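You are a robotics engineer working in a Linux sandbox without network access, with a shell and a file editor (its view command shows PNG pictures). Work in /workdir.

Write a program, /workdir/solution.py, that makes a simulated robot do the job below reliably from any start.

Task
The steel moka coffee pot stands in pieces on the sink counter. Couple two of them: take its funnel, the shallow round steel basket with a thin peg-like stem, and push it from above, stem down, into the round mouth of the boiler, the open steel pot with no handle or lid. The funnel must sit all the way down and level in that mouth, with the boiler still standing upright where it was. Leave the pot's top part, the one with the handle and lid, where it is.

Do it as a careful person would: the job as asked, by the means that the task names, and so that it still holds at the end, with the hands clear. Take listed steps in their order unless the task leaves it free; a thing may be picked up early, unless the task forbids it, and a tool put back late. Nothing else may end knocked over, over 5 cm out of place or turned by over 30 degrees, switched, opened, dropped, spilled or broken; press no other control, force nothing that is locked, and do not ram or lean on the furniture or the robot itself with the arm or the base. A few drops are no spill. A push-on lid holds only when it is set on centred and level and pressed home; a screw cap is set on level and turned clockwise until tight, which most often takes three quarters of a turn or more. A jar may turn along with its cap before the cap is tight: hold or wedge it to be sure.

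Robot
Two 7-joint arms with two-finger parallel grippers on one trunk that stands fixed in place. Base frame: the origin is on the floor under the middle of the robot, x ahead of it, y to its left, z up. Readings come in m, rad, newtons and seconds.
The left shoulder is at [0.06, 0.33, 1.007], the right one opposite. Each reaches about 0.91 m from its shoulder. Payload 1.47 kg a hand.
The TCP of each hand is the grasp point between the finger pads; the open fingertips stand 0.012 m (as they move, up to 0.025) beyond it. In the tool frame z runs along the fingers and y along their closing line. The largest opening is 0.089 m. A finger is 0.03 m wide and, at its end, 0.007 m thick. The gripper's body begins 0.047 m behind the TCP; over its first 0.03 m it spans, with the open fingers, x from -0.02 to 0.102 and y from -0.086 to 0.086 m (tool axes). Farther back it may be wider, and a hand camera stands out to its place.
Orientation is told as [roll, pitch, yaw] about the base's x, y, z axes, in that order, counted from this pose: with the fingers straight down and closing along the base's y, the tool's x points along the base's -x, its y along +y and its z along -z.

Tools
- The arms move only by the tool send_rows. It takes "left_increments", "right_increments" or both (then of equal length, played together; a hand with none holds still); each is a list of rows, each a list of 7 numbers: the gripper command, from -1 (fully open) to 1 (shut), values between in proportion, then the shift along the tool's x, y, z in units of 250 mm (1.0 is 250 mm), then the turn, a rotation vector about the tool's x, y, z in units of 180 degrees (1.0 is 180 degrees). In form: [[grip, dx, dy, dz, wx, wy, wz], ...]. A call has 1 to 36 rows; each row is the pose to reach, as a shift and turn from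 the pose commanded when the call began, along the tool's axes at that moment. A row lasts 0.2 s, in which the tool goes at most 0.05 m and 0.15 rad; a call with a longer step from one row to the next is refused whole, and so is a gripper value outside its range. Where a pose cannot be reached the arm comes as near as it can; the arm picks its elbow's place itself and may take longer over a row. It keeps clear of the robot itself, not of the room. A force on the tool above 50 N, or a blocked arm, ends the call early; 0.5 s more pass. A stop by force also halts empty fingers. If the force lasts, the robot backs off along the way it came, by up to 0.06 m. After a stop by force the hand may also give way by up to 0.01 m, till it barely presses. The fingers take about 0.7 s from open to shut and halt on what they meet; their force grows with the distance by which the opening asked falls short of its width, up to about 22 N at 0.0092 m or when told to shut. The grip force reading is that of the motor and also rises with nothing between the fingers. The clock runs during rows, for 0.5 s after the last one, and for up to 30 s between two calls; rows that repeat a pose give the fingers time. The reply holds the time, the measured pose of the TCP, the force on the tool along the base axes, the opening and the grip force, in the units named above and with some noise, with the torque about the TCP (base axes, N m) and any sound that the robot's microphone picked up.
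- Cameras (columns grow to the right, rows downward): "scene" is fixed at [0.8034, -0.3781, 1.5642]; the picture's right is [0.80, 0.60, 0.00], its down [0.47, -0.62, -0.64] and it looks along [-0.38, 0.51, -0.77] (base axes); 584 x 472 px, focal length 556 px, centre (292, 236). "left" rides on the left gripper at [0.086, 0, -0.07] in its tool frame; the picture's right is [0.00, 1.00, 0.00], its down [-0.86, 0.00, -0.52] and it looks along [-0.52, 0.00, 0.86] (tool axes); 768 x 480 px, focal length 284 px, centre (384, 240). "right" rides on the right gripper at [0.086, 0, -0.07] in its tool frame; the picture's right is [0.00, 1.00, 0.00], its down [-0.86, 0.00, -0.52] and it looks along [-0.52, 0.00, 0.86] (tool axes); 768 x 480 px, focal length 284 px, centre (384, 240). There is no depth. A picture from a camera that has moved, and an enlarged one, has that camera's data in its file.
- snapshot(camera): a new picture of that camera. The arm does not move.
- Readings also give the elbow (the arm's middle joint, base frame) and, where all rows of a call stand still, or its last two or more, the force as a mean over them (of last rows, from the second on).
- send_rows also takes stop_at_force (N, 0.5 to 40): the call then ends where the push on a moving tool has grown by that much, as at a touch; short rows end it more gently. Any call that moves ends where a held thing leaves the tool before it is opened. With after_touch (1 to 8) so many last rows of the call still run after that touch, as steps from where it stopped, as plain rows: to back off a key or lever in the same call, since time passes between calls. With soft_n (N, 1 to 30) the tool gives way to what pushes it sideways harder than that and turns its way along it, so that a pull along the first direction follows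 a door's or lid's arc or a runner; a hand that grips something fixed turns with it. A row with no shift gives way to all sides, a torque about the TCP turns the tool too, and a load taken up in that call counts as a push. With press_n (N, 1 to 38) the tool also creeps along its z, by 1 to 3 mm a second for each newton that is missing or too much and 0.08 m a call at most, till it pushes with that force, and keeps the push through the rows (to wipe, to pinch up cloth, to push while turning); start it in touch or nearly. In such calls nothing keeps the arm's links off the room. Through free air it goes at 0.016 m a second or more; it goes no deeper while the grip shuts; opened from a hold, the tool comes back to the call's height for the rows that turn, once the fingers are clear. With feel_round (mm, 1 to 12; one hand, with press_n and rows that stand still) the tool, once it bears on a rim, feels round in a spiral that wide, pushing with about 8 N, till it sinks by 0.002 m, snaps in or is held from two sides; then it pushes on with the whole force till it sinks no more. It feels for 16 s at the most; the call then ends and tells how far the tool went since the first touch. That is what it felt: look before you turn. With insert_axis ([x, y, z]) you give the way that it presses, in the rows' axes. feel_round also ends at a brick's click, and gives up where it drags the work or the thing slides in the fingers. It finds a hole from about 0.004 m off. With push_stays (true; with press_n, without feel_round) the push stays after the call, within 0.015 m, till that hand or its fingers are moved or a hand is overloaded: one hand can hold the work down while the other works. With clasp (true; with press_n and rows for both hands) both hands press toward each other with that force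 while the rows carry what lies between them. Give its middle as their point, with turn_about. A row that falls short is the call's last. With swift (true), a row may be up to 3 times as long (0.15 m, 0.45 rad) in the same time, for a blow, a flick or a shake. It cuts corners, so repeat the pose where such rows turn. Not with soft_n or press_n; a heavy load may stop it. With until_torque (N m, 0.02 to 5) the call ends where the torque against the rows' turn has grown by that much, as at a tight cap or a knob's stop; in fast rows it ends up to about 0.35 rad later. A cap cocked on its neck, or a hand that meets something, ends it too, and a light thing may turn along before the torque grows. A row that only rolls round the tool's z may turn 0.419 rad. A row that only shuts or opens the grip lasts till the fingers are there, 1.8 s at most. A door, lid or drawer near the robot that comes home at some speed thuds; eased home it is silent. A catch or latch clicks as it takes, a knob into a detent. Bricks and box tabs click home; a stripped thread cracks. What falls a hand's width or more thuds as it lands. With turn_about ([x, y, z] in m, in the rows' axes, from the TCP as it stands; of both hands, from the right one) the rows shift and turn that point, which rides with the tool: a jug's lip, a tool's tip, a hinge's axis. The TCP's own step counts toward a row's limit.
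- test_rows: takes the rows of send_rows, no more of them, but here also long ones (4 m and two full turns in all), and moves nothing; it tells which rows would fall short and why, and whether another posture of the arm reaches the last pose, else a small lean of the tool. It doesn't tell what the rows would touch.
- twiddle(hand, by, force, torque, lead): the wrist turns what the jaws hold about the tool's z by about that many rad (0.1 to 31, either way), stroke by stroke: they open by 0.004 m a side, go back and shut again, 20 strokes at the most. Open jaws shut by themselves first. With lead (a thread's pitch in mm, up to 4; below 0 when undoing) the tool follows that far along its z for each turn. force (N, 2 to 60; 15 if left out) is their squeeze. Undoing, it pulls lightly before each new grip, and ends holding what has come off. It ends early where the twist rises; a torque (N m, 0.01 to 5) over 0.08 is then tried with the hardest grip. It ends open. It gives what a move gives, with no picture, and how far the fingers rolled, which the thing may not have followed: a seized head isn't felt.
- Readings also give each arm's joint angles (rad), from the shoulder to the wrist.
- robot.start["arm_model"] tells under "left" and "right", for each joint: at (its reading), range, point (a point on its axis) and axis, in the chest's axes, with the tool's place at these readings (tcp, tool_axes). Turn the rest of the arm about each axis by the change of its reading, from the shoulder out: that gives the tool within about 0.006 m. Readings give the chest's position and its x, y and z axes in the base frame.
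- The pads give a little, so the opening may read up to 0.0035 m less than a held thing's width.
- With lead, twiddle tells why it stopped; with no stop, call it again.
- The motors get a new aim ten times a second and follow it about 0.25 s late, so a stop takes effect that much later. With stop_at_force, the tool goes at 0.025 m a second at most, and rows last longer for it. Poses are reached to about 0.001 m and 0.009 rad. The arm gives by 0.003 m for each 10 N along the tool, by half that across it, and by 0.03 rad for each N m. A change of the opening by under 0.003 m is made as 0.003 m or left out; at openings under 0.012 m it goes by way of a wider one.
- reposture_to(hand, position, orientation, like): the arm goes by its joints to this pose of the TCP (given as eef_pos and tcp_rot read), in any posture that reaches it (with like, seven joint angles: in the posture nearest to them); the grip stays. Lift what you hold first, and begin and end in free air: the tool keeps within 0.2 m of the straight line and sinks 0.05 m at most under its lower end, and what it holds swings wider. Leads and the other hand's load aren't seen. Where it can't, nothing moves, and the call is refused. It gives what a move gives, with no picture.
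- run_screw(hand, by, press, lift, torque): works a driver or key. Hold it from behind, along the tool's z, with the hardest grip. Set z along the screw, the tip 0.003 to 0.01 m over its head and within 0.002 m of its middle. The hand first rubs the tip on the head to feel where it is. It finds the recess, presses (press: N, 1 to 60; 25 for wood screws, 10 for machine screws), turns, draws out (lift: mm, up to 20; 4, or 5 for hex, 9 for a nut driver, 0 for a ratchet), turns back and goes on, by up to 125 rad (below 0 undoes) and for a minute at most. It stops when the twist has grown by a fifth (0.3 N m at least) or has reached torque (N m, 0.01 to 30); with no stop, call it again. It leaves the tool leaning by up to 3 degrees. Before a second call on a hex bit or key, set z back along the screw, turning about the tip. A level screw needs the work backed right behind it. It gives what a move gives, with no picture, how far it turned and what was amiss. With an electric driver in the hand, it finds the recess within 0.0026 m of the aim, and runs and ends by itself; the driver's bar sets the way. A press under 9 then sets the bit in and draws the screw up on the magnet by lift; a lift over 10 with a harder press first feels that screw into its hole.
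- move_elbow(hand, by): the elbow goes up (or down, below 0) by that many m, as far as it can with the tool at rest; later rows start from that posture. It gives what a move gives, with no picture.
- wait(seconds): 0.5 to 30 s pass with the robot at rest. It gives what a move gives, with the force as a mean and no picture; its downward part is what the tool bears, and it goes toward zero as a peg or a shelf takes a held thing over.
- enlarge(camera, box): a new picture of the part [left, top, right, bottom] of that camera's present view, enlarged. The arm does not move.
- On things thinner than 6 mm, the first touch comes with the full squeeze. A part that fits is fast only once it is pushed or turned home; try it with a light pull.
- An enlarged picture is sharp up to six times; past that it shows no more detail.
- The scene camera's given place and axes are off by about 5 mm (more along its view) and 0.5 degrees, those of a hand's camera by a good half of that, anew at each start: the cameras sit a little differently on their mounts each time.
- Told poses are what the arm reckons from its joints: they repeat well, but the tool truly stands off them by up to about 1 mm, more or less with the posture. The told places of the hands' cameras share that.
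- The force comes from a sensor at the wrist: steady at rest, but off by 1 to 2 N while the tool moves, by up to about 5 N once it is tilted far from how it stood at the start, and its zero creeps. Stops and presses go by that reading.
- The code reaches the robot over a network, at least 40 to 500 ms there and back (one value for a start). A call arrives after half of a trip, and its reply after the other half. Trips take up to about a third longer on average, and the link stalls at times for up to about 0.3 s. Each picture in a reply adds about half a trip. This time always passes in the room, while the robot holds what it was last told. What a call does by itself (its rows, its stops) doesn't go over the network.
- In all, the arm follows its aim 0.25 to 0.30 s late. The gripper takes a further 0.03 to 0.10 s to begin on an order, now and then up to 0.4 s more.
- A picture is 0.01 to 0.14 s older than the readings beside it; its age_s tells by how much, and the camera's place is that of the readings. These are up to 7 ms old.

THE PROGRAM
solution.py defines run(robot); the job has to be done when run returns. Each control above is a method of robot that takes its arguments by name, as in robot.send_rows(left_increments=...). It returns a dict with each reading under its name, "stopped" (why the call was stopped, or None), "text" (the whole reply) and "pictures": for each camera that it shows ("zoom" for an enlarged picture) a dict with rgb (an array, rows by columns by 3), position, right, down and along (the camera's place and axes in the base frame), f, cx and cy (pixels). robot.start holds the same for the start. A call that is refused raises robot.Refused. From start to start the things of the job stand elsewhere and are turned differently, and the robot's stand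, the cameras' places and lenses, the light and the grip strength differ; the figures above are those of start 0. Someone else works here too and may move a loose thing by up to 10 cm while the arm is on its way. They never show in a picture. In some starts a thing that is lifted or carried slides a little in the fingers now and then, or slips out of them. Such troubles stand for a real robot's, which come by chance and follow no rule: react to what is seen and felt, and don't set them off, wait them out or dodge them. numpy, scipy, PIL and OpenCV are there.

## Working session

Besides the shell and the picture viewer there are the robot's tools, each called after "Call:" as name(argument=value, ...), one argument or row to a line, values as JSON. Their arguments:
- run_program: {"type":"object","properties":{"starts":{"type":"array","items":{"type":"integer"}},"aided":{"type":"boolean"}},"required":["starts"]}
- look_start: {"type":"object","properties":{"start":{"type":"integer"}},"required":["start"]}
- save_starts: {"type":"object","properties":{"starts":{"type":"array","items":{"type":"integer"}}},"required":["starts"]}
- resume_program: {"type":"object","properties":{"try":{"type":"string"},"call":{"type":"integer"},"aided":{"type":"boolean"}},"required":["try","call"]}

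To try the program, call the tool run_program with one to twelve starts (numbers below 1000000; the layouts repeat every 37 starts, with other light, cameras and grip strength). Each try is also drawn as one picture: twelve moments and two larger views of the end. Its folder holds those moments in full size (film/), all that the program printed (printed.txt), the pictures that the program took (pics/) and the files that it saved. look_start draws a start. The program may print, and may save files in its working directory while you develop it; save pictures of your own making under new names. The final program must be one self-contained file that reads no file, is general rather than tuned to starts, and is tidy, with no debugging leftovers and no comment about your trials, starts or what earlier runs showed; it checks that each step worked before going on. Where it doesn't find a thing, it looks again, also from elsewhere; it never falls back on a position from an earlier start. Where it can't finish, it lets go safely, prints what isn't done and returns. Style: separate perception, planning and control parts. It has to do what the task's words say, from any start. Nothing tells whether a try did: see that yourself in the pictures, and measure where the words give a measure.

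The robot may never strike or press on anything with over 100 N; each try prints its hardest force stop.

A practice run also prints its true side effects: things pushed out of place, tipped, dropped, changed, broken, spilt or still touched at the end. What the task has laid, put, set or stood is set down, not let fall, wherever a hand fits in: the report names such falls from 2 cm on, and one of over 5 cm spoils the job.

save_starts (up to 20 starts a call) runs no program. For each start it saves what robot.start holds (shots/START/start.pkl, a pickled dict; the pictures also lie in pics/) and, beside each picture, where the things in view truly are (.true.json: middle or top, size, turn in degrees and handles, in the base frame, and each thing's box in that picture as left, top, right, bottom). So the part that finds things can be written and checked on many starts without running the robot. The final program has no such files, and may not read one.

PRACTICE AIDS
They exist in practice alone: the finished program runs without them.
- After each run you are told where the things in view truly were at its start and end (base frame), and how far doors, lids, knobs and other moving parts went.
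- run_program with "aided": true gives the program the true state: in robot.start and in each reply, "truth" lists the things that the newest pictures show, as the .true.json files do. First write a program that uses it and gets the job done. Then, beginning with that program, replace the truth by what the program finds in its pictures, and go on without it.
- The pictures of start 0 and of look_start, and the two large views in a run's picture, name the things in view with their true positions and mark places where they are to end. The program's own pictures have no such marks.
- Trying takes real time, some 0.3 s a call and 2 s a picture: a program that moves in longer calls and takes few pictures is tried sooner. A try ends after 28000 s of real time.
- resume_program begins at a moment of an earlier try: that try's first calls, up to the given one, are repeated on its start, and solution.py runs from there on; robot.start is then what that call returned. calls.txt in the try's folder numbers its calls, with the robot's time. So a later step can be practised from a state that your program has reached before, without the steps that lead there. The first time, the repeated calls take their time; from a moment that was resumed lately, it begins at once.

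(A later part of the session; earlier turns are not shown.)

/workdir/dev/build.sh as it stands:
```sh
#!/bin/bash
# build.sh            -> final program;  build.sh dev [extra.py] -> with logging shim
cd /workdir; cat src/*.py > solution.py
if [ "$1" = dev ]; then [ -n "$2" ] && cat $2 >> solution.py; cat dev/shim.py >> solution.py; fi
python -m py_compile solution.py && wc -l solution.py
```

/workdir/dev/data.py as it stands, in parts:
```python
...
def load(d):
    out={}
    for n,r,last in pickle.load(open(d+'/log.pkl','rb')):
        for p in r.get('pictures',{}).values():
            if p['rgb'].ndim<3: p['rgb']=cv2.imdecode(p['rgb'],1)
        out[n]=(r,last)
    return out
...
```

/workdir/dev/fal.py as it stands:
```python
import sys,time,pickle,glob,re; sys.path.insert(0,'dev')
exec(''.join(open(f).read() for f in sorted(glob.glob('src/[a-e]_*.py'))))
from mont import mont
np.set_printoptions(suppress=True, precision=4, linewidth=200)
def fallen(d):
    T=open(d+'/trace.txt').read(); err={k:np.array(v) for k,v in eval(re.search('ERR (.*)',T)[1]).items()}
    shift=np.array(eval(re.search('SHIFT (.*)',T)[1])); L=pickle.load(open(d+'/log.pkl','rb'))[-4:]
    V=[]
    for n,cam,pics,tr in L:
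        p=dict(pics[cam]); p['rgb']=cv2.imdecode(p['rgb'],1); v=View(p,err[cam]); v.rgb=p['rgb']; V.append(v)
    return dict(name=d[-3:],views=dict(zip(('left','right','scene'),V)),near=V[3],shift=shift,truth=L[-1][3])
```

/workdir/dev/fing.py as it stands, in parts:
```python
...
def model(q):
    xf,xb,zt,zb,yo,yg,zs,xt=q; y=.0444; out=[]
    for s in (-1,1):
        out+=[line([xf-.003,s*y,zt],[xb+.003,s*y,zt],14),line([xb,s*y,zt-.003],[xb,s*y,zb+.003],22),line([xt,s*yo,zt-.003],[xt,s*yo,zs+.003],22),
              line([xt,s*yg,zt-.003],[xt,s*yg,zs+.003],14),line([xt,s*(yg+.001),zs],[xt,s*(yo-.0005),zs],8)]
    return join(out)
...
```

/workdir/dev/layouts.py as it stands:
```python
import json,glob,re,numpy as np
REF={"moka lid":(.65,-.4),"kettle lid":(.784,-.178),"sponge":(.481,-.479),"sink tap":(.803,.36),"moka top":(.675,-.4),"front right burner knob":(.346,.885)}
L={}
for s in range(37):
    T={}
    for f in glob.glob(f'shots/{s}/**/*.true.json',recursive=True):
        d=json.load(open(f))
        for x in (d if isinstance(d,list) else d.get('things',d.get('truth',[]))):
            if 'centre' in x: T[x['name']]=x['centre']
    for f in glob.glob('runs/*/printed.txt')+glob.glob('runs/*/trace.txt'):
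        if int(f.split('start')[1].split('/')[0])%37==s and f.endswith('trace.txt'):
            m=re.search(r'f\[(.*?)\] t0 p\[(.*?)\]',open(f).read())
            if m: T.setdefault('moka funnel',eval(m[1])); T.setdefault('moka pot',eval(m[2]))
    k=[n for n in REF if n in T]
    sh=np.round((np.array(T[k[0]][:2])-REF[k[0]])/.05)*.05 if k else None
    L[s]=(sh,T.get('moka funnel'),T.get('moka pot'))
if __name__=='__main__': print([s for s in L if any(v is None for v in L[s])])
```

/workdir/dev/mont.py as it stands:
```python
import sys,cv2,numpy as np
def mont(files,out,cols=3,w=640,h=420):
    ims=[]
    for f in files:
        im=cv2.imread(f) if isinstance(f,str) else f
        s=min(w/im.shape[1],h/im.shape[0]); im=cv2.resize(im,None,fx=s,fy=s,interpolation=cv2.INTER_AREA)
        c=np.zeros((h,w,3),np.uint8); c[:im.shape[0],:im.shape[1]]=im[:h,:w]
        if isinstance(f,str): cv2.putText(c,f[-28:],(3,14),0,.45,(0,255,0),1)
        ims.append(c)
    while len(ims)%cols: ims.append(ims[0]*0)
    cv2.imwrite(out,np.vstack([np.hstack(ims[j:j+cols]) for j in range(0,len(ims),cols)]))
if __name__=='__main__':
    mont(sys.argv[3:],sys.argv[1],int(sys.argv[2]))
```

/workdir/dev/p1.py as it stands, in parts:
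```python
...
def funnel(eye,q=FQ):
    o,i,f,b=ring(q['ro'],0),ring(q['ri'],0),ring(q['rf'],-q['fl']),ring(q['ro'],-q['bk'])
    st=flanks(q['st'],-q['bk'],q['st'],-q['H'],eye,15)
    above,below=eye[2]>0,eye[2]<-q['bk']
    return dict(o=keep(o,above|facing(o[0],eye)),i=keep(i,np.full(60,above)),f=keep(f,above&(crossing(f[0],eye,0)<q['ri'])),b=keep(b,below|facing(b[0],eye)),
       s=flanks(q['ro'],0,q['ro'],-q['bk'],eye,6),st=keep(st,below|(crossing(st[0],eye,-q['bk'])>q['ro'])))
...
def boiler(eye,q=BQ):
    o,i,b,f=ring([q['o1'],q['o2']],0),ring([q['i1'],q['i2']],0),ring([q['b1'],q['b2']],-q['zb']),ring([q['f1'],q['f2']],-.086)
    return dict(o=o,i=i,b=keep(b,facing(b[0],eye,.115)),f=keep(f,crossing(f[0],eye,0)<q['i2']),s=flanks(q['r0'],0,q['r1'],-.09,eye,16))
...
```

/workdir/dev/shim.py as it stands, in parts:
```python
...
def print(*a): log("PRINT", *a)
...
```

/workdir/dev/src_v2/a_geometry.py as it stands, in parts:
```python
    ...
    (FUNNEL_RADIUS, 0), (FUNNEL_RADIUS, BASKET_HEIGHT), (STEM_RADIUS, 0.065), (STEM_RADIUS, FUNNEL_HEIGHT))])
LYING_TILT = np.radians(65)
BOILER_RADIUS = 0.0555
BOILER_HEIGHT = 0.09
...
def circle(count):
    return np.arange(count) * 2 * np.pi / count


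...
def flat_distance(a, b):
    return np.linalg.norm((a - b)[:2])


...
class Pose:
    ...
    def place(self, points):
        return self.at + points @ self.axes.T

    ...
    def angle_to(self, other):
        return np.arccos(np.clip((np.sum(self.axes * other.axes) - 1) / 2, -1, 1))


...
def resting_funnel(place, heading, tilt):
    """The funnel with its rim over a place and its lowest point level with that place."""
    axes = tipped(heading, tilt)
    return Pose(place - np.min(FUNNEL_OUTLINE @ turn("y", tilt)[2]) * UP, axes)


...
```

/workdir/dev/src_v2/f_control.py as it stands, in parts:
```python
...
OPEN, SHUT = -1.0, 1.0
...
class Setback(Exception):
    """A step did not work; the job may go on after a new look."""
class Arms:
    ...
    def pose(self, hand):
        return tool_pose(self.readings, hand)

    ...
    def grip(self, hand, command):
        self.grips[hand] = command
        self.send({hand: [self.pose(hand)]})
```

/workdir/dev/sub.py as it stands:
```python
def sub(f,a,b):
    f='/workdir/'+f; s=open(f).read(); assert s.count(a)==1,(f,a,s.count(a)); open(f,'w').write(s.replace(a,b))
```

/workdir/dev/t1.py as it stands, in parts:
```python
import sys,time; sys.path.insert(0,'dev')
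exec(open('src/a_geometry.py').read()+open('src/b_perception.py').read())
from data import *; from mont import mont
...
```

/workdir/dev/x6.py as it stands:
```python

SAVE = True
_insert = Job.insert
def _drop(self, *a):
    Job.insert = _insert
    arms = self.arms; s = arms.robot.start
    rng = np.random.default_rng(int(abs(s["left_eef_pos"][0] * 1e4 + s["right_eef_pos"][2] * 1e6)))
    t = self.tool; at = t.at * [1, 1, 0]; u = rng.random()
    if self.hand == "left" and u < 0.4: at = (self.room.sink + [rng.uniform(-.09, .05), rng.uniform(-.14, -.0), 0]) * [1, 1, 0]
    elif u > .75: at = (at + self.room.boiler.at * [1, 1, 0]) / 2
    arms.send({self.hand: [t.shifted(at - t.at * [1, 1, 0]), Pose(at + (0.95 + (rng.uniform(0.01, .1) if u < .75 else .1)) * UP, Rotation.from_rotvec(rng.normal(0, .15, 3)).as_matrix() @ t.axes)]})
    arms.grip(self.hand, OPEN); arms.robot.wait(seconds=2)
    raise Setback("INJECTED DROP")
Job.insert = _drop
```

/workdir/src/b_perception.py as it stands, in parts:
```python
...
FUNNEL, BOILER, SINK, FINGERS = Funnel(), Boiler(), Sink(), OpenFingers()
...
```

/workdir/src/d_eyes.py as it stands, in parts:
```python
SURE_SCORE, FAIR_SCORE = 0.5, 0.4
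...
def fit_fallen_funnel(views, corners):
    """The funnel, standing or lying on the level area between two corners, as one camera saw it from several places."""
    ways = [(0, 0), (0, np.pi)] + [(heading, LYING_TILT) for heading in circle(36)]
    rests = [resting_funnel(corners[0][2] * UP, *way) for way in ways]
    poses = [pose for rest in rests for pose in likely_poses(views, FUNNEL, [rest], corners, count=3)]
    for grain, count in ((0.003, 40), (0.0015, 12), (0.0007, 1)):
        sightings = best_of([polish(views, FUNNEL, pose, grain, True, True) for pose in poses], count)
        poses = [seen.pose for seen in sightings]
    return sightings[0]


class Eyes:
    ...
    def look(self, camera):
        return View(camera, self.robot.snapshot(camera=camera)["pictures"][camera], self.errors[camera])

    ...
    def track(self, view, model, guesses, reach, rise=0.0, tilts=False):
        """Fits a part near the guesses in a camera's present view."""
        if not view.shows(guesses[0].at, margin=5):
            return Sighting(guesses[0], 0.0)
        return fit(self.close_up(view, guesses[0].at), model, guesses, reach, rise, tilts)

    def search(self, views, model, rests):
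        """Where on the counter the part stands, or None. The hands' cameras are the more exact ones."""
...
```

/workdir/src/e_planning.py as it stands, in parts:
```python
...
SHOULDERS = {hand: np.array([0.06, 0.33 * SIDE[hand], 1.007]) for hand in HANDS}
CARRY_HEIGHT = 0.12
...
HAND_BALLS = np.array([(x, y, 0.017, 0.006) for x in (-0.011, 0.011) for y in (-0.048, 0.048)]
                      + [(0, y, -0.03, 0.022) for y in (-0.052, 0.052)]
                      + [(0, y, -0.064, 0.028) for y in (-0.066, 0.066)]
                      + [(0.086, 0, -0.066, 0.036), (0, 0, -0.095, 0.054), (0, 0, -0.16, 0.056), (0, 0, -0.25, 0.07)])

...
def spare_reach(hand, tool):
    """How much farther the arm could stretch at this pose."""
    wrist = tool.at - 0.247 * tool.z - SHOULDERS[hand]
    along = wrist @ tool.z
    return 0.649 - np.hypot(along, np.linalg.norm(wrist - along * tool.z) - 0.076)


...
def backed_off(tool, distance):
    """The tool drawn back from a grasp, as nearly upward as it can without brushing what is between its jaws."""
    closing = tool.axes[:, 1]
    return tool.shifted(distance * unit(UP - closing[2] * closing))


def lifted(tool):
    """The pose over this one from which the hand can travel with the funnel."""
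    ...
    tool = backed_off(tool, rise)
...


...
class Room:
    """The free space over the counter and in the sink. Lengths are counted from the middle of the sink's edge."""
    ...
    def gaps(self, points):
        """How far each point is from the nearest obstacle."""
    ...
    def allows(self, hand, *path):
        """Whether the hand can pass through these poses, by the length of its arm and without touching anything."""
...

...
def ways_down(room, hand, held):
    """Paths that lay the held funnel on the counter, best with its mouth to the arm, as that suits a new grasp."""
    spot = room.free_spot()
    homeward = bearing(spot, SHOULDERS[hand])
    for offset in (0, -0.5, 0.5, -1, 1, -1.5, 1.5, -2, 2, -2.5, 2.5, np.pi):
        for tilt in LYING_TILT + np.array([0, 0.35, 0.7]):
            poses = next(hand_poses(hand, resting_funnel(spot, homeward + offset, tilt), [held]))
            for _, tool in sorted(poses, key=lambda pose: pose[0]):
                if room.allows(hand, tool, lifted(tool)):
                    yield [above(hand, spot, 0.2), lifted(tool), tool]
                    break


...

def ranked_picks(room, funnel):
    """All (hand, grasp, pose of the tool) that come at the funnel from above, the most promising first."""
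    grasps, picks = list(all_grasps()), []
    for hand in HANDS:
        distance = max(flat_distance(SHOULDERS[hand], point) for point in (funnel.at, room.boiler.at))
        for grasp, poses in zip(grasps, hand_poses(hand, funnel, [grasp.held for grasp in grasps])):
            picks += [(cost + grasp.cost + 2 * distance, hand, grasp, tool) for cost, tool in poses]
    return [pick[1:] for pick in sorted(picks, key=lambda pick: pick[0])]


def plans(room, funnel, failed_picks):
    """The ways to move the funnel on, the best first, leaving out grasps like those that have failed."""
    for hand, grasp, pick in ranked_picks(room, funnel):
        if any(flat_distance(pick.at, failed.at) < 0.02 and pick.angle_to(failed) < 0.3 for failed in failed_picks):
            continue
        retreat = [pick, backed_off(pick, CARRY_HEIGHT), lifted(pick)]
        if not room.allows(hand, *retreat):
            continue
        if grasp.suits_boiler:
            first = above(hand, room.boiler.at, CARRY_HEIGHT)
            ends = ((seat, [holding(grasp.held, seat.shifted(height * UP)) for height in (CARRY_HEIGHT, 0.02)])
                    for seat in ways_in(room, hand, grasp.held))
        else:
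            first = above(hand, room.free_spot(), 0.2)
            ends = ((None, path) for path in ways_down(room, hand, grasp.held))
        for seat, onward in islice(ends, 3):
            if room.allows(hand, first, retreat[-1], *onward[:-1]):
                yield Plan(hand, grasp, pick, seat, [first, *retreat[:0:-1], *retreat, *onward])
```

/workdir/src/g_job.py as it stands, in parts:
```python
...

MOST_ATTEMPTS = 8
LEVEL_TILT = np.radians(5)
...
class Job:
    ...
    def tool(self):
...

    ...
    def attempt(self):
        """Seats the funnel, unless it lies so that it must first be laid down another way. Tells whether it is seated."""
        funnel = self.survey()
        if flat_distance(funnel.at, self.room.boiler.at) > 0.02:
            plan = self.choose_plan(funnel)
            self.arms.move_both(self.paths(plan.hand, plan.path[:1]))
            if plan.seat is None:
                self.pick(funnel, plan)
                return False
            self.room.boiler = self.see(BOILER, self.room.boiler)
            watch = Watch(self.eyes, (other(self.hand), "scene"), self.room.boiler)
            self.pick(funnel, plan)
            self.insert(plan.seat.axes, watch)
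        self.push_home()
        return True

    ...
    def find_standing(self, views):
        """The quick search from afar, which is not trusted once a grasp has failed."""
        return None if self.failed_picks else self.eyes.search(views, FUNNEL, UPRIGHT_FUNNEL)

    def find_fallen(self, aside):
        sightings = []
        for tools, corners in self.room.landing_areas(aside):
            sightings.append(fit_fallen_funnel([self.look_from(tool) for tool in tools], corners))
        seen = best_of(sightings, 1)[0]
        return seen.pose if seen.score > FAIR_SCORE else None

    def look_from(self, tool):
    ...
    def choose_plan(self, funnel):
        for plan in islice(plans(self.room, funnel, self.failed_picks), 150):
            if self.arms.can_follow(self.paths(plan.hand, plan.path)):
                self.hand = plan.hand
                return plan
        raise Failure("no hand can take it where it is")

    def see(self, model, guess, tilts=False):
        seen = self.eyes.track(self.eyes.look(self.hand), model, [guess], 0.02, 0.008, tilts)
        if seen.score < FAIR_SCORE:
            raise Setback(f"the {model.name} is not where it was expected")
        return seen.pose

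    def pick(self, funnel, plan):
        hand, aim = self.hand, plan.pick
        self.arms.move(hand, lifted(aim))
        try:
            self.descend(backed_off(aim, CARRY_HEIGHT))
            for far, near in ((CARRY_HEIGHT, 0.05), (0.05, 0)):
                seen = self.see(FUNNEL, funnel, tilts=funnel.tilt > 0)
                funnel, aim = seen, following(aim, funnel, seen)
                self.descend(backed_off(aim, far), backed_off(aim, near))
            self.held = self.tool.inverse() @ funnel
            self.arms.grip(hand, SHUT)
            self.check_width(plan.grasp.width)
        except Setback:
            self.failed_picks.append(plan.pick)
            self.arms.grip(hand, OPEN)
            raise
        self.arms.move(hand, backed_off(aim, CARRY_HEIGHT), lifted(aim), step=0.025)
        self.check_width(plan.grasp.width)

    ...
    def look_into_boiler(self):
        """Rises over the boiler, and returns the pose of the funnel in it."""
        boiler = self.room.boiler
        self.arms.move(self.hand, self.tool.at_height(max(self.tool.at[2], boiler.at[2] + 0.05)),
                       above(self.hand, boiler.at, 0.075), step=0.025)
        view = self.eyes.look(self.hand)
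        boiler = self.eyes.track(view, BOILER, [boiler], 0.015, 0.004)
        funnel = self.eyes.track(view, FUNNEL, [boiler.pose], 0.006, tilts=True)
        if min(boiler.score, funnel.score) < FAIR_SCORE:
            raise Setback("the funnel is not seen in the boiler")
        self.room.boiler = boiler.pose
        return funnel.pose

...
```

```bash
cd /workdir; grep -n -A16 "alpha 35 head 177" runs/023_start131/trace.txt | cut -c1-230 | sed 's/ p\[.*t0//'; echo; grep -A32 "alpha -140" runs/023_start137/trace.txt | cut -c1-200| sed 's/ p\[.*t0//'; echo;  grep -B34 "does not go into" runs/023_start139/trace.txt | cut -c1-200| sed 's/ p\[.*t0//'
```

```text
159:PLAN right direct w 0.069 alpha 35 head 177 lean -28 slant 0 tests 1 at [0.6  0.05 0.89] f[0.786, 0.005, 0.874] t64
160-166 t=245.7 l 12 [0.3601 0.5005 1.2016] F [0.3, 0.3, 0.2] w 0.0888 0.0 f[0.786, 0.005, 0.874] t64  
161-166 t=245.7 r 12 [ 0.7614 -0.2952  1.0651] F [0.3, 0.2, -0.1] w 0.0888 0.0 f[0.786, 0.005, 0.874] t64  
162-    168 see right boiler 1.08 [ 0.7625 -0.2979  0.9406] tilt 0.0 err [0.5 0.1 0.6]
163-    169 see left boiler 0.0 [ 0.7625 -0.2979  0.9406] tilt 0.0 err [0.5 0.1 0.6]
164-    171 see scene boiler 0.61 [ 0.7653 -0.296   0.9454] tilt 0.0 err [3.3 2.  5.4]
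165-172 t=252.5 r 24 [ 0.7461 -0.0141  1.0148] F [0.6, 0.7, -0.4] w 0.0888 0.1 f[0.786, 0.005, 0.874] t64  REACH
166-PRINT Looking again, as the right hand fell short of its aim.
167-173 t=253.3 r 3 [ 0.7452 -0.0136  1.0168] F [1.0, 0.2, -0.5] w 0.0888 0.1 f[0.786, 0.005, 0.874] t64  REACH
168-174 t=254.2 r 1 [ 0.7453 -0.0138  1.0167] F [0.5, 0.2, -0.3] w 0.0888 0.1 f[0.786, 0.005, 0.874] t64  
169-175 t=259.2 l 22 [0.4199 0.2496 1.1808] F [0.2, 0.6, 0.1] w 0.0888 0.1 f[0.786, 0.005, 0.874] t64  
170-175 t=259.2 r 22 [ 0.42   -0.2515  1.1784] F [0.7, 0.4, -0.3] w 0.0888 0.1 f[0.786, 0.005, 0.874] t64  
171-    179 see left boiler 0.86 [ 0.7613 -0.2963  0.9387] tilt 0.0 err [-0.7  1.7 -1.3]
172-    180 see right boiler 0.88 [ 0.763  -0.2968  0.9433] tilt 0.0 err [1.  1.2 3.3]
173-    181 see scene boiler 0.94 [ 0.7649 -0.2964  0.946 ] tilt 0.0 err [2.9 1.6 6. ]
174-    182 see left funnel 0.23 [ 0.7601 -0.3027  0.9402] tilt 0.0 err [ -25.9 -307.7   23.2]
175-    183 see right funnel 0.24 [ 0.7648 -0.29    0.9453] tilt 0.0 err [ -21.2 -295.    28.3]

PLAN left regrasp w 0.0126 alpha -140 head -29 lean 37 slant 4 tests 1 at [ 0.53 -0.02  0.85] f[0.675, 0.134, 0.896] t175
65 t=100.2 l 10 [0.7858 0.2023 1.0522] F [1.8, 0.1, -1.1] w 0.0883 0.1 f[0.675, 0.134, 0.896] t175  
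65 t=100.2 r 10 [ 0.36   -0.5002  1.199 ] F [-0.8, -0.1, -0.9] w 0.0888 0.1 f[0.675, 0.134, 0.896] t175  
66 t=101.8 l 4 [0.6742 0.1472 1.0345] F [1.8, 0.5, -1.1] w 0.0883 0.2 f[0.675, 0.134, 0.896] t175  
67 t=103.5 l 1 [0.6746 0.1463 1.0376] F [1.9, 0.0, -0.7] w 0.0883 0.0 f[0.675, 0.134, 0.896] t175  
    69 see left funnel 0.92 [0.6704 0.1345 0.8536] tilt 176.1 err [-1.7 -0.1  0.5]
70 t=108.7 l 17 [0.6693 0.1366 0.9699] F [1.9, -0.1, -0.4] w 0.0883 0.1 f[0.675, 0.134, 0.896] t175  
    72 see left funnel 0.83 [0.6697 0.1326 0.8464] tilt 174.1 err [-0.9 -0.8 -6.8]
73 t=113.0 l 12 [0.6707 0.137  0.912 ] F [1.6, 0.2, -0.7] w 0.0883 0.1 f[0.675, 0.134, 0.896] t175  
74 t=114.6 l 1 [0.6706 0.1367 0.9123] F [1.6, 0.1, -0.5] w 0.0152 21.9 f[0.674, 0.133, 0.896] t175  
75 t=116.6 l 6 [0.6741 0.1432 1.032 ] F [1.9, -0.2, -1.2] w 0.0152 21.5 f[0.678, 0.14, 1.016] t175  
76 t=117.5 l 1 [0.6743 0.143  1.0314] F [1.7, -0.2, -1.2] w 0.0152 22.2 f[0.678, 0.14, 1.015] t175  
77 t=118.8 l 2 [0.6755 0.1452 1.0602] F [1.4, 0.0, -1.0] w 0.0152 22.0 f[0.679, 0.142, 1.044] t175  
    80 see right boiler 0.87 [0.7089 0.0449 0.9426] tilt 0.0 err [ 0.9 -0.1  2.6]
    81 see scene boiler 0.84 [0.7123 0.0496 0.9469] tilt 0.0 err [4.3 4.6 6.9]
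83 t=127.0 l 21 [0.7642 0.2595 1.0276] F [1.3, -0.2, -1.2] w 0.0152 21.7 f[0.768, 0.247, 1.017] t105  
84 t=131.6 l 19 [0.7712 0.2614 0.9333] F [1.1, -0.5, -1.1] w 0.0152 21.9 f[0.775, 0.249, 0.923] t106  
85 t=132.6 l 1 [0.771  0.2615 0.9335] F [0.8, -0.7, -0.8] w 0.0152 22.0 f[0.775, 0.249, 0.923] t106  
86 t=136.8 l 36 [0.771  0.2613 0.9045] F [1.0, -0.1, -0.5] w 0.0147 22.1 f[0.775, 0.249, 0.894] t105 stopped in row 17 (left hand): the force on the tool changed by as much a
87 t=138.4 l 1 [0.7707 0.2616 0.9047] F [1.1, -0.2, -0.4] w 0.0888 0.1 f[0.773, 0.251, 0.888] t97  
88 t=140.6 l 7 [0.7635 0.2603 1.0238] F [0.7, -0.3, -0.8] w 0.0888 0.0 f[0.773, 0.251, 0.888] t97  
89 t=141.6 l 1 [0.763  0.2596 1.0249] F [1.0, -0.1, -0.7] w 0.0888 0.1 f[0.773, 0.251, 0.888] t97  
90 t=146.4 l 20 [0.4201 0.2503 1.18  ] F [2.8, 0.4, -1.7] w 0.0888 0.0 f[0.773, 0.251, 0.888] t97  
90 t=146.4 r 20 [ 0.4198 -0.25    1.1799] F [-0.4, 0.2, -0.2] w 0.0888 0.1 f[0.773, 0.251, 0.888] t97  
    94 see left boiler 0.86 [0.7073 0.0455 0.9394] tilt 0.0 err [-0.7  0.5 -0.6]
    95 see right boiler 0.93 [0.7088 0.0447 0.9425] tilt 0.0 err [ 0.8 -0.3  2.5]
    96 see scene boiler 0.82 [0.7122 0.05   0.9464] tilt 0.0 err [4.2 5.  6.4]
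    97 see left funnel 0.24 [0.7087 0.046  0.9452] tilt 0.0 err [ -64.3 -205.    14.2]
    98 see right funnel 0.21 [0.732  0.0651 0.9243] tilt 0.0 err [ -41.  -185.9   -6.7]
    99 see scene funnel 0.27 [0.705  0.0658 0.9377] tilt 0.0 err [ -68.  -185.2    6.7]
    100 see left funnel 0.25 [0.6369 0.4533 0.924 ] tilt 0.0 err [-136.1  202.3   -7. ]
    101 see right funnel 0.15 [0.6381 0.444  0.9298] tilt 0.0 err [-134.9  193.    -1.2]
    102 see scene funnel 0.12 [0.626  0.4696 0.9268] tilt 0.0 err [-147.   218.6   -4.2]

PLAN left direct w 0.069 alpha 35 head 103 lean -28 slant 0 tests 1 at [0.7  0.02 0.89] f[0.714, -0.021, 0.874] t65
223 t=327.2 l 13 [ 0.6025 -0.0722  1.0553] F [0.2, 0.6, 0.2] w 0.0889 0.0 f[0.714, -0.021, 0.874] t65  
223 t=327.2 r 13 [ 0.36   -0.5002  1.2002] F [-0.3, 1.1, 0.5] w 0.0889 0.1 f[0.714, -0.021, 0.874] t65  
    225 see left boiler 1.02 [ 0.5996 -0.0725  0.939 ] tilt 0.0 err [-0.4  0.5 -1. ]
    227 see right boiler 0.89 [ 0.5996 -0.0721  0.9379] tilt 0.0 err [-0.4  0.9 -2.1]
    229 see scene boiler 0.33 [ 0.6006 -0.0729  0.9375] tilt 0.0 err [ 0.6  0.1 -2.5]
230 t=333.4 l 20 [0.7038 0.0181 1.0087] F [-0.3, 0.4, 0.5] w 0.0889 0.1 f[0.714, -0.021, 0.874] t65  
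231 t=335.0 l 1 [0.7043 0.0186 1.0082] F [0.3, 0.6, 0.3] w 0.0889 0.0 f[0.714, -0.021, 0.874] t65  
    232 see left funnel 0.83 [0.7026 0.0152 0.8923] tilt 64.5 err [-1.  -1.1 -0.2]
233 t=339.4 l 17 [0.7011 0.0153 0.9418] F [0.1, 0.4, 0.0] w 0.0889 0.2 f[0.714, -0.021, 0.874] t65  
    234 see left funnel 0.68 [0.7146 0.0015 0.884 ] tilt 64.6 err [  5.6 -16.   -8.4]
235 t=343.6 l 16 [0.7152 0.0023 0.8849] F [0.2, 0.7, 0.1] w 0.0889 0.0 f[0.714, -0.021, 0.874] t65  
236 t=345.4 l 1 [0.7151 0.0023 0.8852] F [0.3, 0.7, 0.1] w 0.0715 27.4 f[0.72, -0.022, 0.874] t64  
237 t=347.2 l 6 [0.7191 0.003  1.0037] F [0.1, 0.7, -0.3] w 0.0715 27.5 f[0.724, -0.021, 0.992] t64  
    238 see left funnel 0.52 [ 0.7243 -0.003   1.0016] tilt 62.3 err [ -0.3 -20.1 -11.4]
239 t=352.1 l 19 [ 0.6043 -0.0696  1.0655] F [0.2, 0.9, -1.0] w 0.0715 27.4 f[0.6, -0.073, 1.039] t11  
    240 see left funnel 0.49 [ 0.6008 -0.0719  1.0532] tilt 4.2 err [  3.2   3.1 -28.7]
    242 see right boiler 0.84 [ 0.5996 -0.0721  0.9379] tilt 0.0 err [-0.4  0.9 -2.1]
243 t=357.8 l 21 [ 0.6044 -0.0703  0.9703] F [0.4, 0.8, 0.7] w 0.0707 25.2 f[0.6, -0.074, 0.944] t13  
    244 see left funnel 0.54 [ 0.6029 -0.0717  0.9594] tilt 5.8 err [  0.6  -1.4 -27.4]
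245 t=359.2 l 2 [ 0.6001 -0.0713  0.9687] F [0.0, 0.4, -0.3] w 0.0707 25.4 f[0.597, -0.073, 0.942] t8  
    246 see left funnel 0.52 [ 0.6006 -0.0722  0.9591] tilt 9.8 err [ -0.7  -5.2 -25.3]
247 t=360.9 l 3 [ 0.5987 -0.0737  0.9706] F [0.2, 0.7, -0.4] w 0.0707 25.7 f[0.598, -0.071, 0.944] t5  
    248 see left funnel 0.57 [ 0.6017 -0.0721  0.9612] tilt 8.9 err [ -2.1  -4.3 -25.3]
249 t=362.7 l 3 [ 0.5951 -0.0749  0.971 ] F [0.5, 0.7, 0.1] w 0.0707 25.4 f[0.598, -0.071, 0.945] t11 stopped in row 3 (left hand): the force on the tool changed by as much as
250 t=363.5 l 1 [ 0.5948 -0.075   0.9803] F [0.3, 0.5, -0.5] w 0.0707 25.2 f[0.598, -0.071, 0.955] t11  
    251 see left funnel 0.52 [ 0.5993 -0.0725  0.9726] tilt 0.8 err [  1.1  -1.  -25.4]
252 t=365.4 l 4 [ 0.5953 -0.0744  0.9706] F [-0.3, 1.0, 0.8] w 0.0707 24.8 f[0.599, -0.071, 0.945] t11  
    253 see left funnel 0.56 [ 0.5998 -0.0724  0.9626] tilt 2.0 err [ -0.5  -2.  -25.4]
254 t=367.1 l 9 [ 0.5952 -0.0744  0.9704] F [0.5, 0.7, 1.5] w 0.0707 25.3 f[0.599, -0.071, 0.945] t11 stopped in row 4 (left hand): the force on the tool changed by as much as
255 t=368.0 l 1 [ 0.5952 -0.0744  0.9705] F [0.6, 0.5, 0.9] w 0.0707 25.4 f[0.599, -0.071, 0.945] t11  
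    256 see left funnel 0.55 [ 0.5998 -0.0724  0.9621] tilt 2.6 err [ -0.6  -2.7 -25.9]
257 t=369.4 l 2 [ 0.5945 -0.0754  0.9718] F [0.0, 0.4, 2.2] w 0.0707 25.2 f[0.599, -0.071, 0.946] t13  
    258 see left funnel 0.55 [ 0.5995 -0.0729  0.9634] tilt 2.8 err [  0.5   0.2 -25.6]
PRINT Looking again, as the funnel does not go into the boiler.
```

```bash
cd /workdir; grep -A12 "alpha -40 head 11" runs/023_start141/trace.txt | cut -c1-200| sed 's/ p\[.*t0//'; tail -22 runs/023_start134/trace.txt | grep see | cut -c1-100; cat > dev/s3.py <<'E'
import sys,glob,re,numpy as np
np.set_printoptions(suppress=True,precision=2,linewidth=200)
for run in sys.argv[1:]:
    G={}
    for d in glob.glob(f'runs/{run}_start*'):
        st='far'
        for l in open(d+'/trace.txt'):
            m=re.search(r' t=.* w ([\d.]+) ([\d.]+) f\[(.*?)\] t(\d+) p\[(.*?)\]',l)
            if m and (' l ' in l or ' r ' in l):
                f=np.array(eval(m[3])); p=np.array(eval(m[5])); tl=int(m[4])
                st='held' if .06<float(m[1])<.076 else 'seated' if np.hypot(*(f-p)[:2])<.01 else 'free' if tl<3 else 'fallen'
            m=re.search(r'see (left|right) funnel ([\d.]+) .* tilt ([\d.]+) err \[(.*?)\]',l)
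            if m and st!='far':
                e=np.array(m[4].split(),float)
                if np.linalg.norm(e)<40: G.setdefault(st,[]).append([float(m[2]),np.hypot(*e[:2]),abs(e[2]),abs(float(m[3])-tl)])
    for k,v in sorted(G.items()): v=np.array(v); print(run,k,len(v),'score',np.percentile(v[:,0],[0,10,50]),'xy',np.percentile(v[:,1],[50,90,100]),'z',np.percentile(v[:,2],[50,90,100]),'tilt',np.percentile(v[:,3],[50,90,100]))
E
python dev/s3.py 017 020 023; python - <<'E'
import pickle,glob
d=pickle.load(open(glob.glob('/workdir/shots/*/start.pkl')[0],'rb'))
print([j['range'] for j in d['arm_model']['left']['joints']] if 'joints' in d['arm_model']['left'] else d['arm_model']['left'].keys())
E
```

```text
PLAN left regrasp w 0.069 alpha -40 head 11 lean 24 slant 0 tests 1 at [0.57 0.37 0.76] f[0.465, 0.328, 0.738] t65
117 t=169.6 l 10 [0.5583 0.0046 1.0491] F [-2.4, 1.6, -2.1] w 0.0888 0.1 f[0.465, 0.328, 0.738] t65  
117 t=169.6 r 10 [ 0.3607 -0.4998  1.2001] F [-0.1, 0.6, -0.8] w 0.0888 0.0 f[0.465, 0.328, 0.738] t65  
118 t=172.8 l 9 [0.4376 0.3213 0.9998] F [-1.2, 0.9, -1.1] w 0.0888 0.1 f[0.465, 0.328, 0.738] t65  
119 t=178.8 l 26 [0.4371 0.322  0.871 ] F [-1.2, 1.1, -0.9] w 0.0883 0.1 f[0.465, 0.328, 0.738] t65  
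    121 see left funnel 0.83 [0.4273 0.3203 0.7557] tilt 64.6 err [ 0.4 -0.2 -0.7]
122 t=184.3 l 16 [0.4376 0.3236 0.8014] F [-1.1, 1.4, -0.6] w 0.0888 0.1 f[0.465, 0.328, 0.738] t65  
    123 see left funnel 0.76 [0.4279 0.3206 0.7552] tilt 67.3 err [1.9 0.  0.6]
124 t=187.5 l 11 [0.44   0.3223 0.7639] F [0.7, 1.9, -0.1] w 0.0888 0.1 f[0.465, 0.328, 0.738] t65 stopped in row 10 (left hand): the force on the tool changed by as much as
125 t=188.4 l 1 [0.4398 0.3226 0.7639] F [2.6, 0.6, -1.5] w 0.0888 0.1 f[0.465, 0.328, 0.738] t65  
PRINT Looking again, as the left hand fell short of its aim.
126 t=191.6 l 12 [0.4373 0.324  1.0012] F [-1.2, 1.7, -1.3] w 0.0888 0.0 f[0.465, 0.328, 0.738] t65  
127 t=192.5 l 1 [0.4373 0.3242 1.0008] F [-1.3, 1.8, -0.9] w 0.0888 0.0 f[0.465, 0.328, 0.738] t65  
    140 see right boiler 1.08 [ 0.6822 -0.1185  0.9403] tilt 0.0 err [ 0.2 -1.5  0.3]
    140 see right funnel 0.54 [ 0.6896 -0.1154  0.9403] tilt 5.4 err [873.6 816.2 873.4]
    147 see right boiler 1.05 [ 0.6825 -0.1185  0.9405] tilt 0.0 err [ 0.5 -1.5  0.5]
    147 see right funnel 0.55 [ 0.6896 -0.1155  0.9405] tilt 5.0 err [873.3 815.3 873.6]
017 free 48 score [0.58 0.78 0.88] xy [1.2  2.64 3.36] z [0.65 2.35 4.6 ] tilt [0. 0. 0.]
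017 held 62 score [0.64 0.68 0.79] xy [1.07 2.3  2.66] z [0.3 0.9 1.7] tilt [0.5  0.89 3.9 ]
017 seated 24 score [0.73 0.78 0.81] xy [1.65 2.11 3.18] z [0.7  1.67 2.2 ] tilt [0.8  1.51 3.4 ]
020 fallen 33 score [0.39 0.55 0.77] xy [ 2.06  7.78 39.35] z [ 2.  22.7 29.8] tilt [ 0.9  5.4 16.3]
020 free 24 score [0.7  0.78 0.89] xy [1.21 2.29 4.49] z [0.75 3.37 4.1 ] tilt [0. 0. 0.]
020 held 4 score [0.67 0.68 0.71] xy [0.54 0.72 0.78] z [1.   1.34 1.4 ] tilt [0.7  1.05 1.2 ]
020 seated 2 score [0.78 0.78 0.78] xy [1.2  1.28 1.3 ] z [1.25 1.29 1.3 ] tilt [0.7  0.78 0.8 ]
023 fallen 33 score [0.12 0.7  0.83] xy [ 1.04  2.06 36.32] z [ 0.7  1.8 12.2] tilt [ 0.6   1.42 65.  ]
023 free 32 score [0.76 0.79 0.88] xy [0.82 2.06 2.31] z [0.8  2.09 3.3 ] tilt [0.  0.  0.9]
023 held 25 score [0.49 0.52 0.8 ] xy [ 1.12  4.65 20.1 ] z [ 0.8  25.78 28.7 ] tilt [ 0.9   8.76 10.2 ]
023 seated 8 score [0.77 0.78 0.81] xy [1.38 2.1  2.47] z [1.35 1.67 2.3 ] tilt [0.9 1.2 1.2]
dict_keys(['at', 'range', 'point', 'axis', 'slides', 'tcp', 'tool_axes'])
```

```bash
cd /workdir
python - <<'E'
exec(open('dev/sub.py').read())
g='src/g_job.py'; e='src/e_planning.py'
sub('src/a_geometry.py','LYING_TILT = np.radians(65)\n','LYING_TILT, BALANCED_TILT = np.radians([65, 97])\n')
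sub('src/d_eyes.py','[(heading, LYING_TILT) for heading in circle(36)]','[(heading, tilt) for heading in circle(36) for tilt in (LYING_TILT, BALANCED_TILT)]')
sub('src/d_eyes.py','corners, count=3)]','corners, count=2)]')
sub(e,'''+ [(0.086, 0, -0.066, 0.036), (0, 0, -0.095, 0.054), (0, 0, -0.16, 0.056), (0, 0, -0.25, 0.07)])''',
'''+ [(0.086, 0, -0.066, 0.036), (0, 0, -0.095, 0.054), (0, 0, -0.128, 0.06),
                         (0, 0, -0.17, 0.06), (0, 0, -0.25, 0.07)])''')
sub(e,'''best with its mouth to the arm, as that suits a new grasp."""''','''best with its mouth half to the arm, for a new grasp."""''')
sub(e,'(0, -0.5, 0.5, -1, 1, -1.5, 1.5, -2, 2, -2.5, 2.5, np.pi)','(-0.8, 0.8, -0.4, 0.4, -1.2, 1.2, 0, -1.6, 1.6, -2, 2, -2.5, 2.5, np.pi)')
sub(e,'''def ranked_picks(room, funnel):
    """All (hand, grasp, pose of the tool) that come at the funnel from above, the most promising first."""
''','''def ranked_picks(room, funnel, tried):
    """All (hand, grasp, pose of the tool) that come at the funnel from above: the easy and untried ones first."""
    def repeats(tool):
        return sum(flat_distance(tool.at, old.at) < 0.02 and tool.angle_to(old) < 0.3 for old in tried)

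''')
sub(e,'''(cost + grasp.cost + 2 * distance, hand, grasp, tool) for cost, tool in poses]''','''(cost + grasp.cost + 2 * distance + 6 * repeats(tool), hand, grasp, tool) for cost, tool in poses]''')
sub(e,'''def plans(room, funnel, failed_picks):
    """The ways to move the funnel on, the best first, leaving out grasps like those that have failed."""
    for hand, grasp, pick in ranked_picks(room, funnel):
        if any(flat_distance(pick.at, failed.at) < 0.02 and pick.angle_to(failed) < 0.3 for failed in failed_picks):
            continue
''','''def plans(room, funnel, tried):
    """The ways to move the funnel on, the best first."""
    for hand, grasp, pick in ranked_picks(room, funnel, tried):
''')
s=open(g).read().replace('failed_picks','tried_picks'); open(g,'w').write(s)
sub(g,'MOST_ATTEMPTS = 8','MOST_ATTEMPTS = 14')
sub(g,'''                self.hand = plan.hand
''','''                self.hand = plan.hand
                self.tried_picks.append(plan.pick)
''')
sub(g,'''            self.tried_picks.append(plan.pick)
            self.arms.grip(hand, OPEN)''','''            self.arms.grip(hand, OPEN)''')
sub(g,'which is not trusted once a grasp has failed.','for a funnel that no hand has been at yet.')
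sub(g,'''        return seen.pose if seen.score > FAIR_SCORE else None
''','''        may_be_boilers_rim = flat_distance(seen.pose.at, self.room.boiler.at) < 0.02
        return seen.pose if seen.score > (SURE_SCORE if may_be_boilers_rim else FAIR_SCORE) else None
''')
sub(g,'''    def see(self, model, guess, tilts=False):
        seen = self.eyes.track(self.eyes.look(self.hand), model, [guess], 0.02, 0.008, tilts)
''','''    def see(self, model, guess, reach, tilts=False):
        seen = self.eyes.track(self.eyes.look(self.hand), model, [guess], reach, reach / 2, tilts)
''')
sub(g,'self.see(BOILER, self.room.boiler)','self.see(BOILER, self.room.boiler, 0.016)')
sub(g,'''            for far, near in ((CARRY_HEIGHT, 0.05), (0.05, 0)):
                seen = self.see(FUNNEL, funnel, tilts=funnel.tilt > 0)
''','''            for far, near, reach in ((CARRY_HEIGHT, 0.05, 0.013), (0.05, 0, 0.005)):
                seen = self.see(FUNNEL, funnel, reach, tilts=funnel.tilt > 0)
''')
sub(g,'''        if min(boiler.score, funnel.score) < FAIR_SCORE:
''','''        if min(boiler.score, funnel.score) < SURE_SCORE or flat_distance(funnel.pose.at, boiler.pose.at) > 0.0055:
''')
E
cat dev/t9.py
```

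```text
exec(open('dev/fal.py').read())
rng=np.random.default_rng(int(sys.argv[1])); mode=sys.argv[2]
from collections import Counter; cnt=Counter()
for k in range(int(sys.argv[3])):
    sh=np.array([rng.choice([-.15,-.1,0,.05,.1,.1,.15,.15]),rng.uniform(-.05,.15),0]); sink=sh+[.643,.343,.85]
    b=Pose(sh+[rng.uniform(.56,.61),rng.uniform(-.26,.01),.94],np.eye(3))
    while True:
        if 'sink' in mode: p=sink+[*rng.uniform(-.08,.08,2),-.136]
        else: p=sh+[rng.uniform(.52,.8 if sh[0]<.11 else .76),rng.uniform(-.03,.13),.85]
        if flat_distance(p,b.at)>.125: break
    h=rng.uniform(-np.pi,np.pi); f=resting_funnel(p,h,{'u':0,'l':LYING_TILT,'d':np.pi}[mode[0]]); t=time.time()
    P=next(plans(Room(sink,b),f,[]),None)
    kind='none' if not P else 'direct' if P.seat else 'stem' if P.grasp.width<.02 else 'pinch' if P.grasp.width<.03 else 'basket'; cnt[kind]+=1
    if len(sys.argv)>4 or not P: print(sh[0],(p-sh)[:2].round(2),int(np.degrees(h)),kind,*( [P.hand,'alpha',int(np.degrees(np.arctan2(P.grasp.held.z[0],-P.grasp.held.z[2]))),'head',int(np.degrees(np.arctan2(P.pick.axes[0,1],-P.pick.axes[1,1]))),'lean',int(np.degrees(np.arcsin(P.pick.axes[2,0])))] if P else []),f'{time.time()-t:.1f}s')
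print(mode,cnt)
```

```bash
cd /workdir; python - <<'E'
exec(open('dev/sub.py').read())
sub('src/g_job.py','''        if seen.score < FAIR_SCORE:
            raise Setback(f"the {model.name}''','''        if seen.score < SURE_SCORE:
            raise Setback(f"the {model.name}''')
E
export OMP_NUM_THREADS=1 OPENBLAS_NUM_THREADS=1; (time python dev/t9.py 1 l 150) > a.txt 2>&1 & (python dev/t9.py 2 lsink 60; python dev/t9.py 2 u 60;  python dev/t9.py 2 d 40; python dev/t9.py 2 dsink 20;  python dev/t9.py 2 usink 20) > b.txt; wait; cat a.txt b.txt
```

```text
0.15 [ 0.7  -0.01] 115 none 0.1s
0.15 [0.71 0.  ] -150 none 0.1s
0.1 [ 0.77 -0.03] -70 none 0.1s
0.15 [0.73 0.04] -150 none 0.1s
0.1 [0.79 0.07] 160 none 0.1s
0.15 [0.75 0.03] -89 none 0.1s
0.1 [ 0.76 -0.01] 130 none 0.1s
0.1 [ 0.79 -0.02] -66 none 0.1s
0.15 [0.75 0.12] -127 none 0.1s
0.1 [ 0.74 -0.01] 160 none 0.1s
0.15 [0.76 0.11] 179 none 0.1s
0.15 [0.76 0.03] 138 none 0.1s
l Counter({'direct': 95, 'basket': 33, 'none': 12, 'pinch': 10})

real	0m12.436s
user	0m11.975s
sys	0m0.065s
0.15 [0.58 0.26] 146 none 0.1s
0.15 [0.57 0.35] 63 none 0.1s
lsink Counter({'direct': 44, 'basket': 13, 'none': 2, 'pinch': 1})
u Counter({'direct': 60})
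d Counter({'basket': 32, 'stem': 8})
dsink Counter({'stem': 20})
usink Counter({'direct': 19, 'basket': 1})
```

```bash
cd /workdir; export OMP_NUM_THREADS=1 OPENBLAS_NUM_THREADS=1; sed 's/^rng=/exec(open("dev\/patch.py").read()); rng=/' dev/t9.py > dev/t9p.py
for P in 'pass' 'MOST_LEAN=np.radians(76)' 'def backed_off(tool,distance):
    c=tool.axes[:,1]; return tool.shifted(distance*unit(UP-c[2]*c-max(0,tool.z[2]+.7)*2*tool.z))' 'MOST_LEAN=np.radians(76)
def backed_off(tool,distance):
    c=tool.axes[:,1]; return tool.shifted(distance*unit(UP-c[2]*c-max(0,tool.z[2]+.7)*2*tool.z))'; do echo "$P" > dev/patch.py; python dev/t9p.py 1 l 300 | tail -1; done; python dev/layouts.py 2>/dev/null | awk '{print}' | head -40 | cut -c1-110 | tail -5
```

```text
l Counter({'direct': 190, 'basket': 68, 'none': 24, 'pinch': 18})
l Counter({'direct': 203, 'basket': 55, 'none': 23, 'pinch': 18, 'stem': 1})
l Counter({'direct': 190, 'basket': 68, 'none': 22, 'pinch': 20})
l Counter({'direct': 203, 'basket': 57, 'pinch': 20, 'none': 19, 'stem': 1})
[0, 1, 4, 5, 8, 22, 27, 33]
```

```bash
cd /workdir; cat > dev/t14.py <<'E'
exec(open('dev/fal.py').read())
from collections import Counter
rng=np.random.default_rng(1)
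for k in range(300):
    sh=np.array([rng.choice([-.15,-.1,0,.05,.1,.1,.15,.15]),rng.uniform(-.05,.15),0]); sink=sh+[.643,.343,.85]
    b=Pose(sh+[rng.uniform(.56,.61),rng.uniform(-.26,.01),.94],np.eye(3))
    while True:
        p=sh+[rng.uniform(.52,.8 if sh[0]<.11 else .76),rng.uniform(-.03,.13),.85]
        if flat_distance(p,b.at)>.125: break
    h=rng.uniform(-np.pi,np.pi); f=resting_funnel(p,h,LYING_TILT); R=Room(sink,b)
    if next(plans(R,f,[]),None): continue
    c=Counter(); best=-1
    for hand,g,pick in ranked_picks(R,f,[]):
        free=np.all(R.gaps(pick.place(HAND_BALLS[:,:3]))>HAND_BALLS[:,3]); sr=spare_reach(hand,pick)
        if free: best=max(best,sr)
        c['reach' if sr<.015 else 'hit' if not free else 'retreat' if not R.allows(hand,pick,backed_off(pick,.12),lifted(pick)) else 'later']+=1
    print(sh[:2].round(2),p[:2].round(2),int(np.degrees(h)),'dist',round(min(np.linalg.norm(f.at-s) for s in SHOULDERS.values()),2),'best spare',round(best,3),{k:v for k,v in c.items() if k!='reach'})
E
python dev/t14.py; python - <<'E'
import glob,json,numpy as np
xs=[]
for f in glob.glob('/workdir/shots/*/**/*scene*.true.json',recursive=True)[:60]:
    for x in (lambda j: j if isinstance(j,list) else j.get('things',j))(json.load(open(f))):
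        if isinstance(x,dict) and x.get('name')=='moka funnel': c=np.array(x.get('centre') or x.get('middle')); xs.append(round(min(np.linalg.norm(c-[.06,s*.33,1.007]) for s in (1,-1)),2))
print(sorted(xs))
E
```

```text
[0.15 0.07] [0.85 0.06] 115 dist 0.84 best spare -0.112 {'hit': 15}
[0.15 0.09] [0.86 0.09] -150 dist 0.85 best spare 0.007 {'hit': 2}
[ 0.1  -0.05] [ 0.87 -0.07] -70 dist 0.86 best spare -0.02 {'hit': 12}
[ 0.15 -0.02] [0.88 0.01] -150 dist 0.89 best spare -0.002 {}
[ 0.1  -0.02] [0.89 0.06] 160 dist 0.88 best spare 0.015 {}
[0.15 0.05] [0.9  0.08] -89 dist 0.89 best spare -0.006 {'hit': 4}
[ 0.1 -0. ] [ 0.86 -0.01] 130 dist 0.87 best spare 0.008 {'hit': 2}
[0.1 0. ] [ 0.89 -0.01] -66 dist 0.89 best spare -0.007 {'hit': 24}
[0.15 0.03] [0.9  0.15] -127 dist 0.87 best spare 0.02 {'retreat': 1, 'hit': 1}
[0.1  0.04] [0.84 0.03] 160 dist 0.84 best spare -0.003 {'hit': 129}
[ 0.15 -0.02] [0.91 0.09] 179 dist 0.89 best spare 0.003 {}
[0.15 0.04] [0.91 0.07] 138 dist 0.89 best spare -0.002 {}
[0.15 0.13] [0.88 0.25] -124 dist 0.83 best spare 0.045 {'retreat': 1, 'hit': 1}
[ 0.1  -0.02] [0.88 0.04] 144 dist 0.88 best spare 0.013 {}
[0.1  0.05] [0.88 0.1 ] 72 dist 0.86 best spare 0.078 {'hit': 3, 'retreat': 1}
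[0.15 0.04] [0.86 0.02] -121 dist 0.86 best spare 0.021 {'retreat': 1, 'hit': 3}
[ 0.1  -0.02] [ 0.79 -0.03] 108 dist 0.8 best spare -0.093 {'hit': 164}
[0.1  0.09] [0.81 0.08] 171 dist 0.8 best spare 0.009 {'hit': 195}
[ 0.1  -0.02] [ 0.86 -0.03] -162 dist 0.86 best spare 0.012 {'hit': 74}
[0.15 0.14] [0.87 0.2 ] 78 dist 0.83 best spare 0.002 {'hit': 12}
[0.15 0.05] [0.91 0.12] 149 dist 0.88 best spare 0.012 {}
[0.05 0.07] [0.83 0.09] 102 dist 0.82 best spare 0.013 {'hit': 31}
[0.15 0.08] [0.9  0.13] -135 dist 0.87 best spare 0.001 {}
[ 0.1 -0. ] [ 0.88 -0.03] -14 dist 0.88 best spare -0.002 {'hit': 151}
[np.float64(0.61), np.float64(0.62), np.float64(0.63), np.float64(0.63), np.float64(0.65), np.float64(0.65), np.float64(0.65), np.float64(0.66), np.float64(0.66), np.float64(0.66), np.float64(0.66), np.float64(0.67), np.float64(0.69), np.float64(0.69), np.float64(0.69), np.float64(0.7), np.float64(0.7), np.float64(0.71), np.float64(0.72), np.float64(0.72), np.float64(0.72), np.float64(0.73), np.float64(0.73), np.float64(0.73), np.float64(0.73), np.float64(0.73), np.float64(0.75), np.float64(0.75), np.float64(0.76), np.float64(0.76), np.float64(0.77), np.float64(0.77), np.float64(0.78), np.float64(0.82), np.float64(0.83), np.float64(0.83), np.float64(0.87)]
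```

```bash
cd /workdir; dev/build.sh dev dev/x6.py
```

```text
1098 solution.py
```

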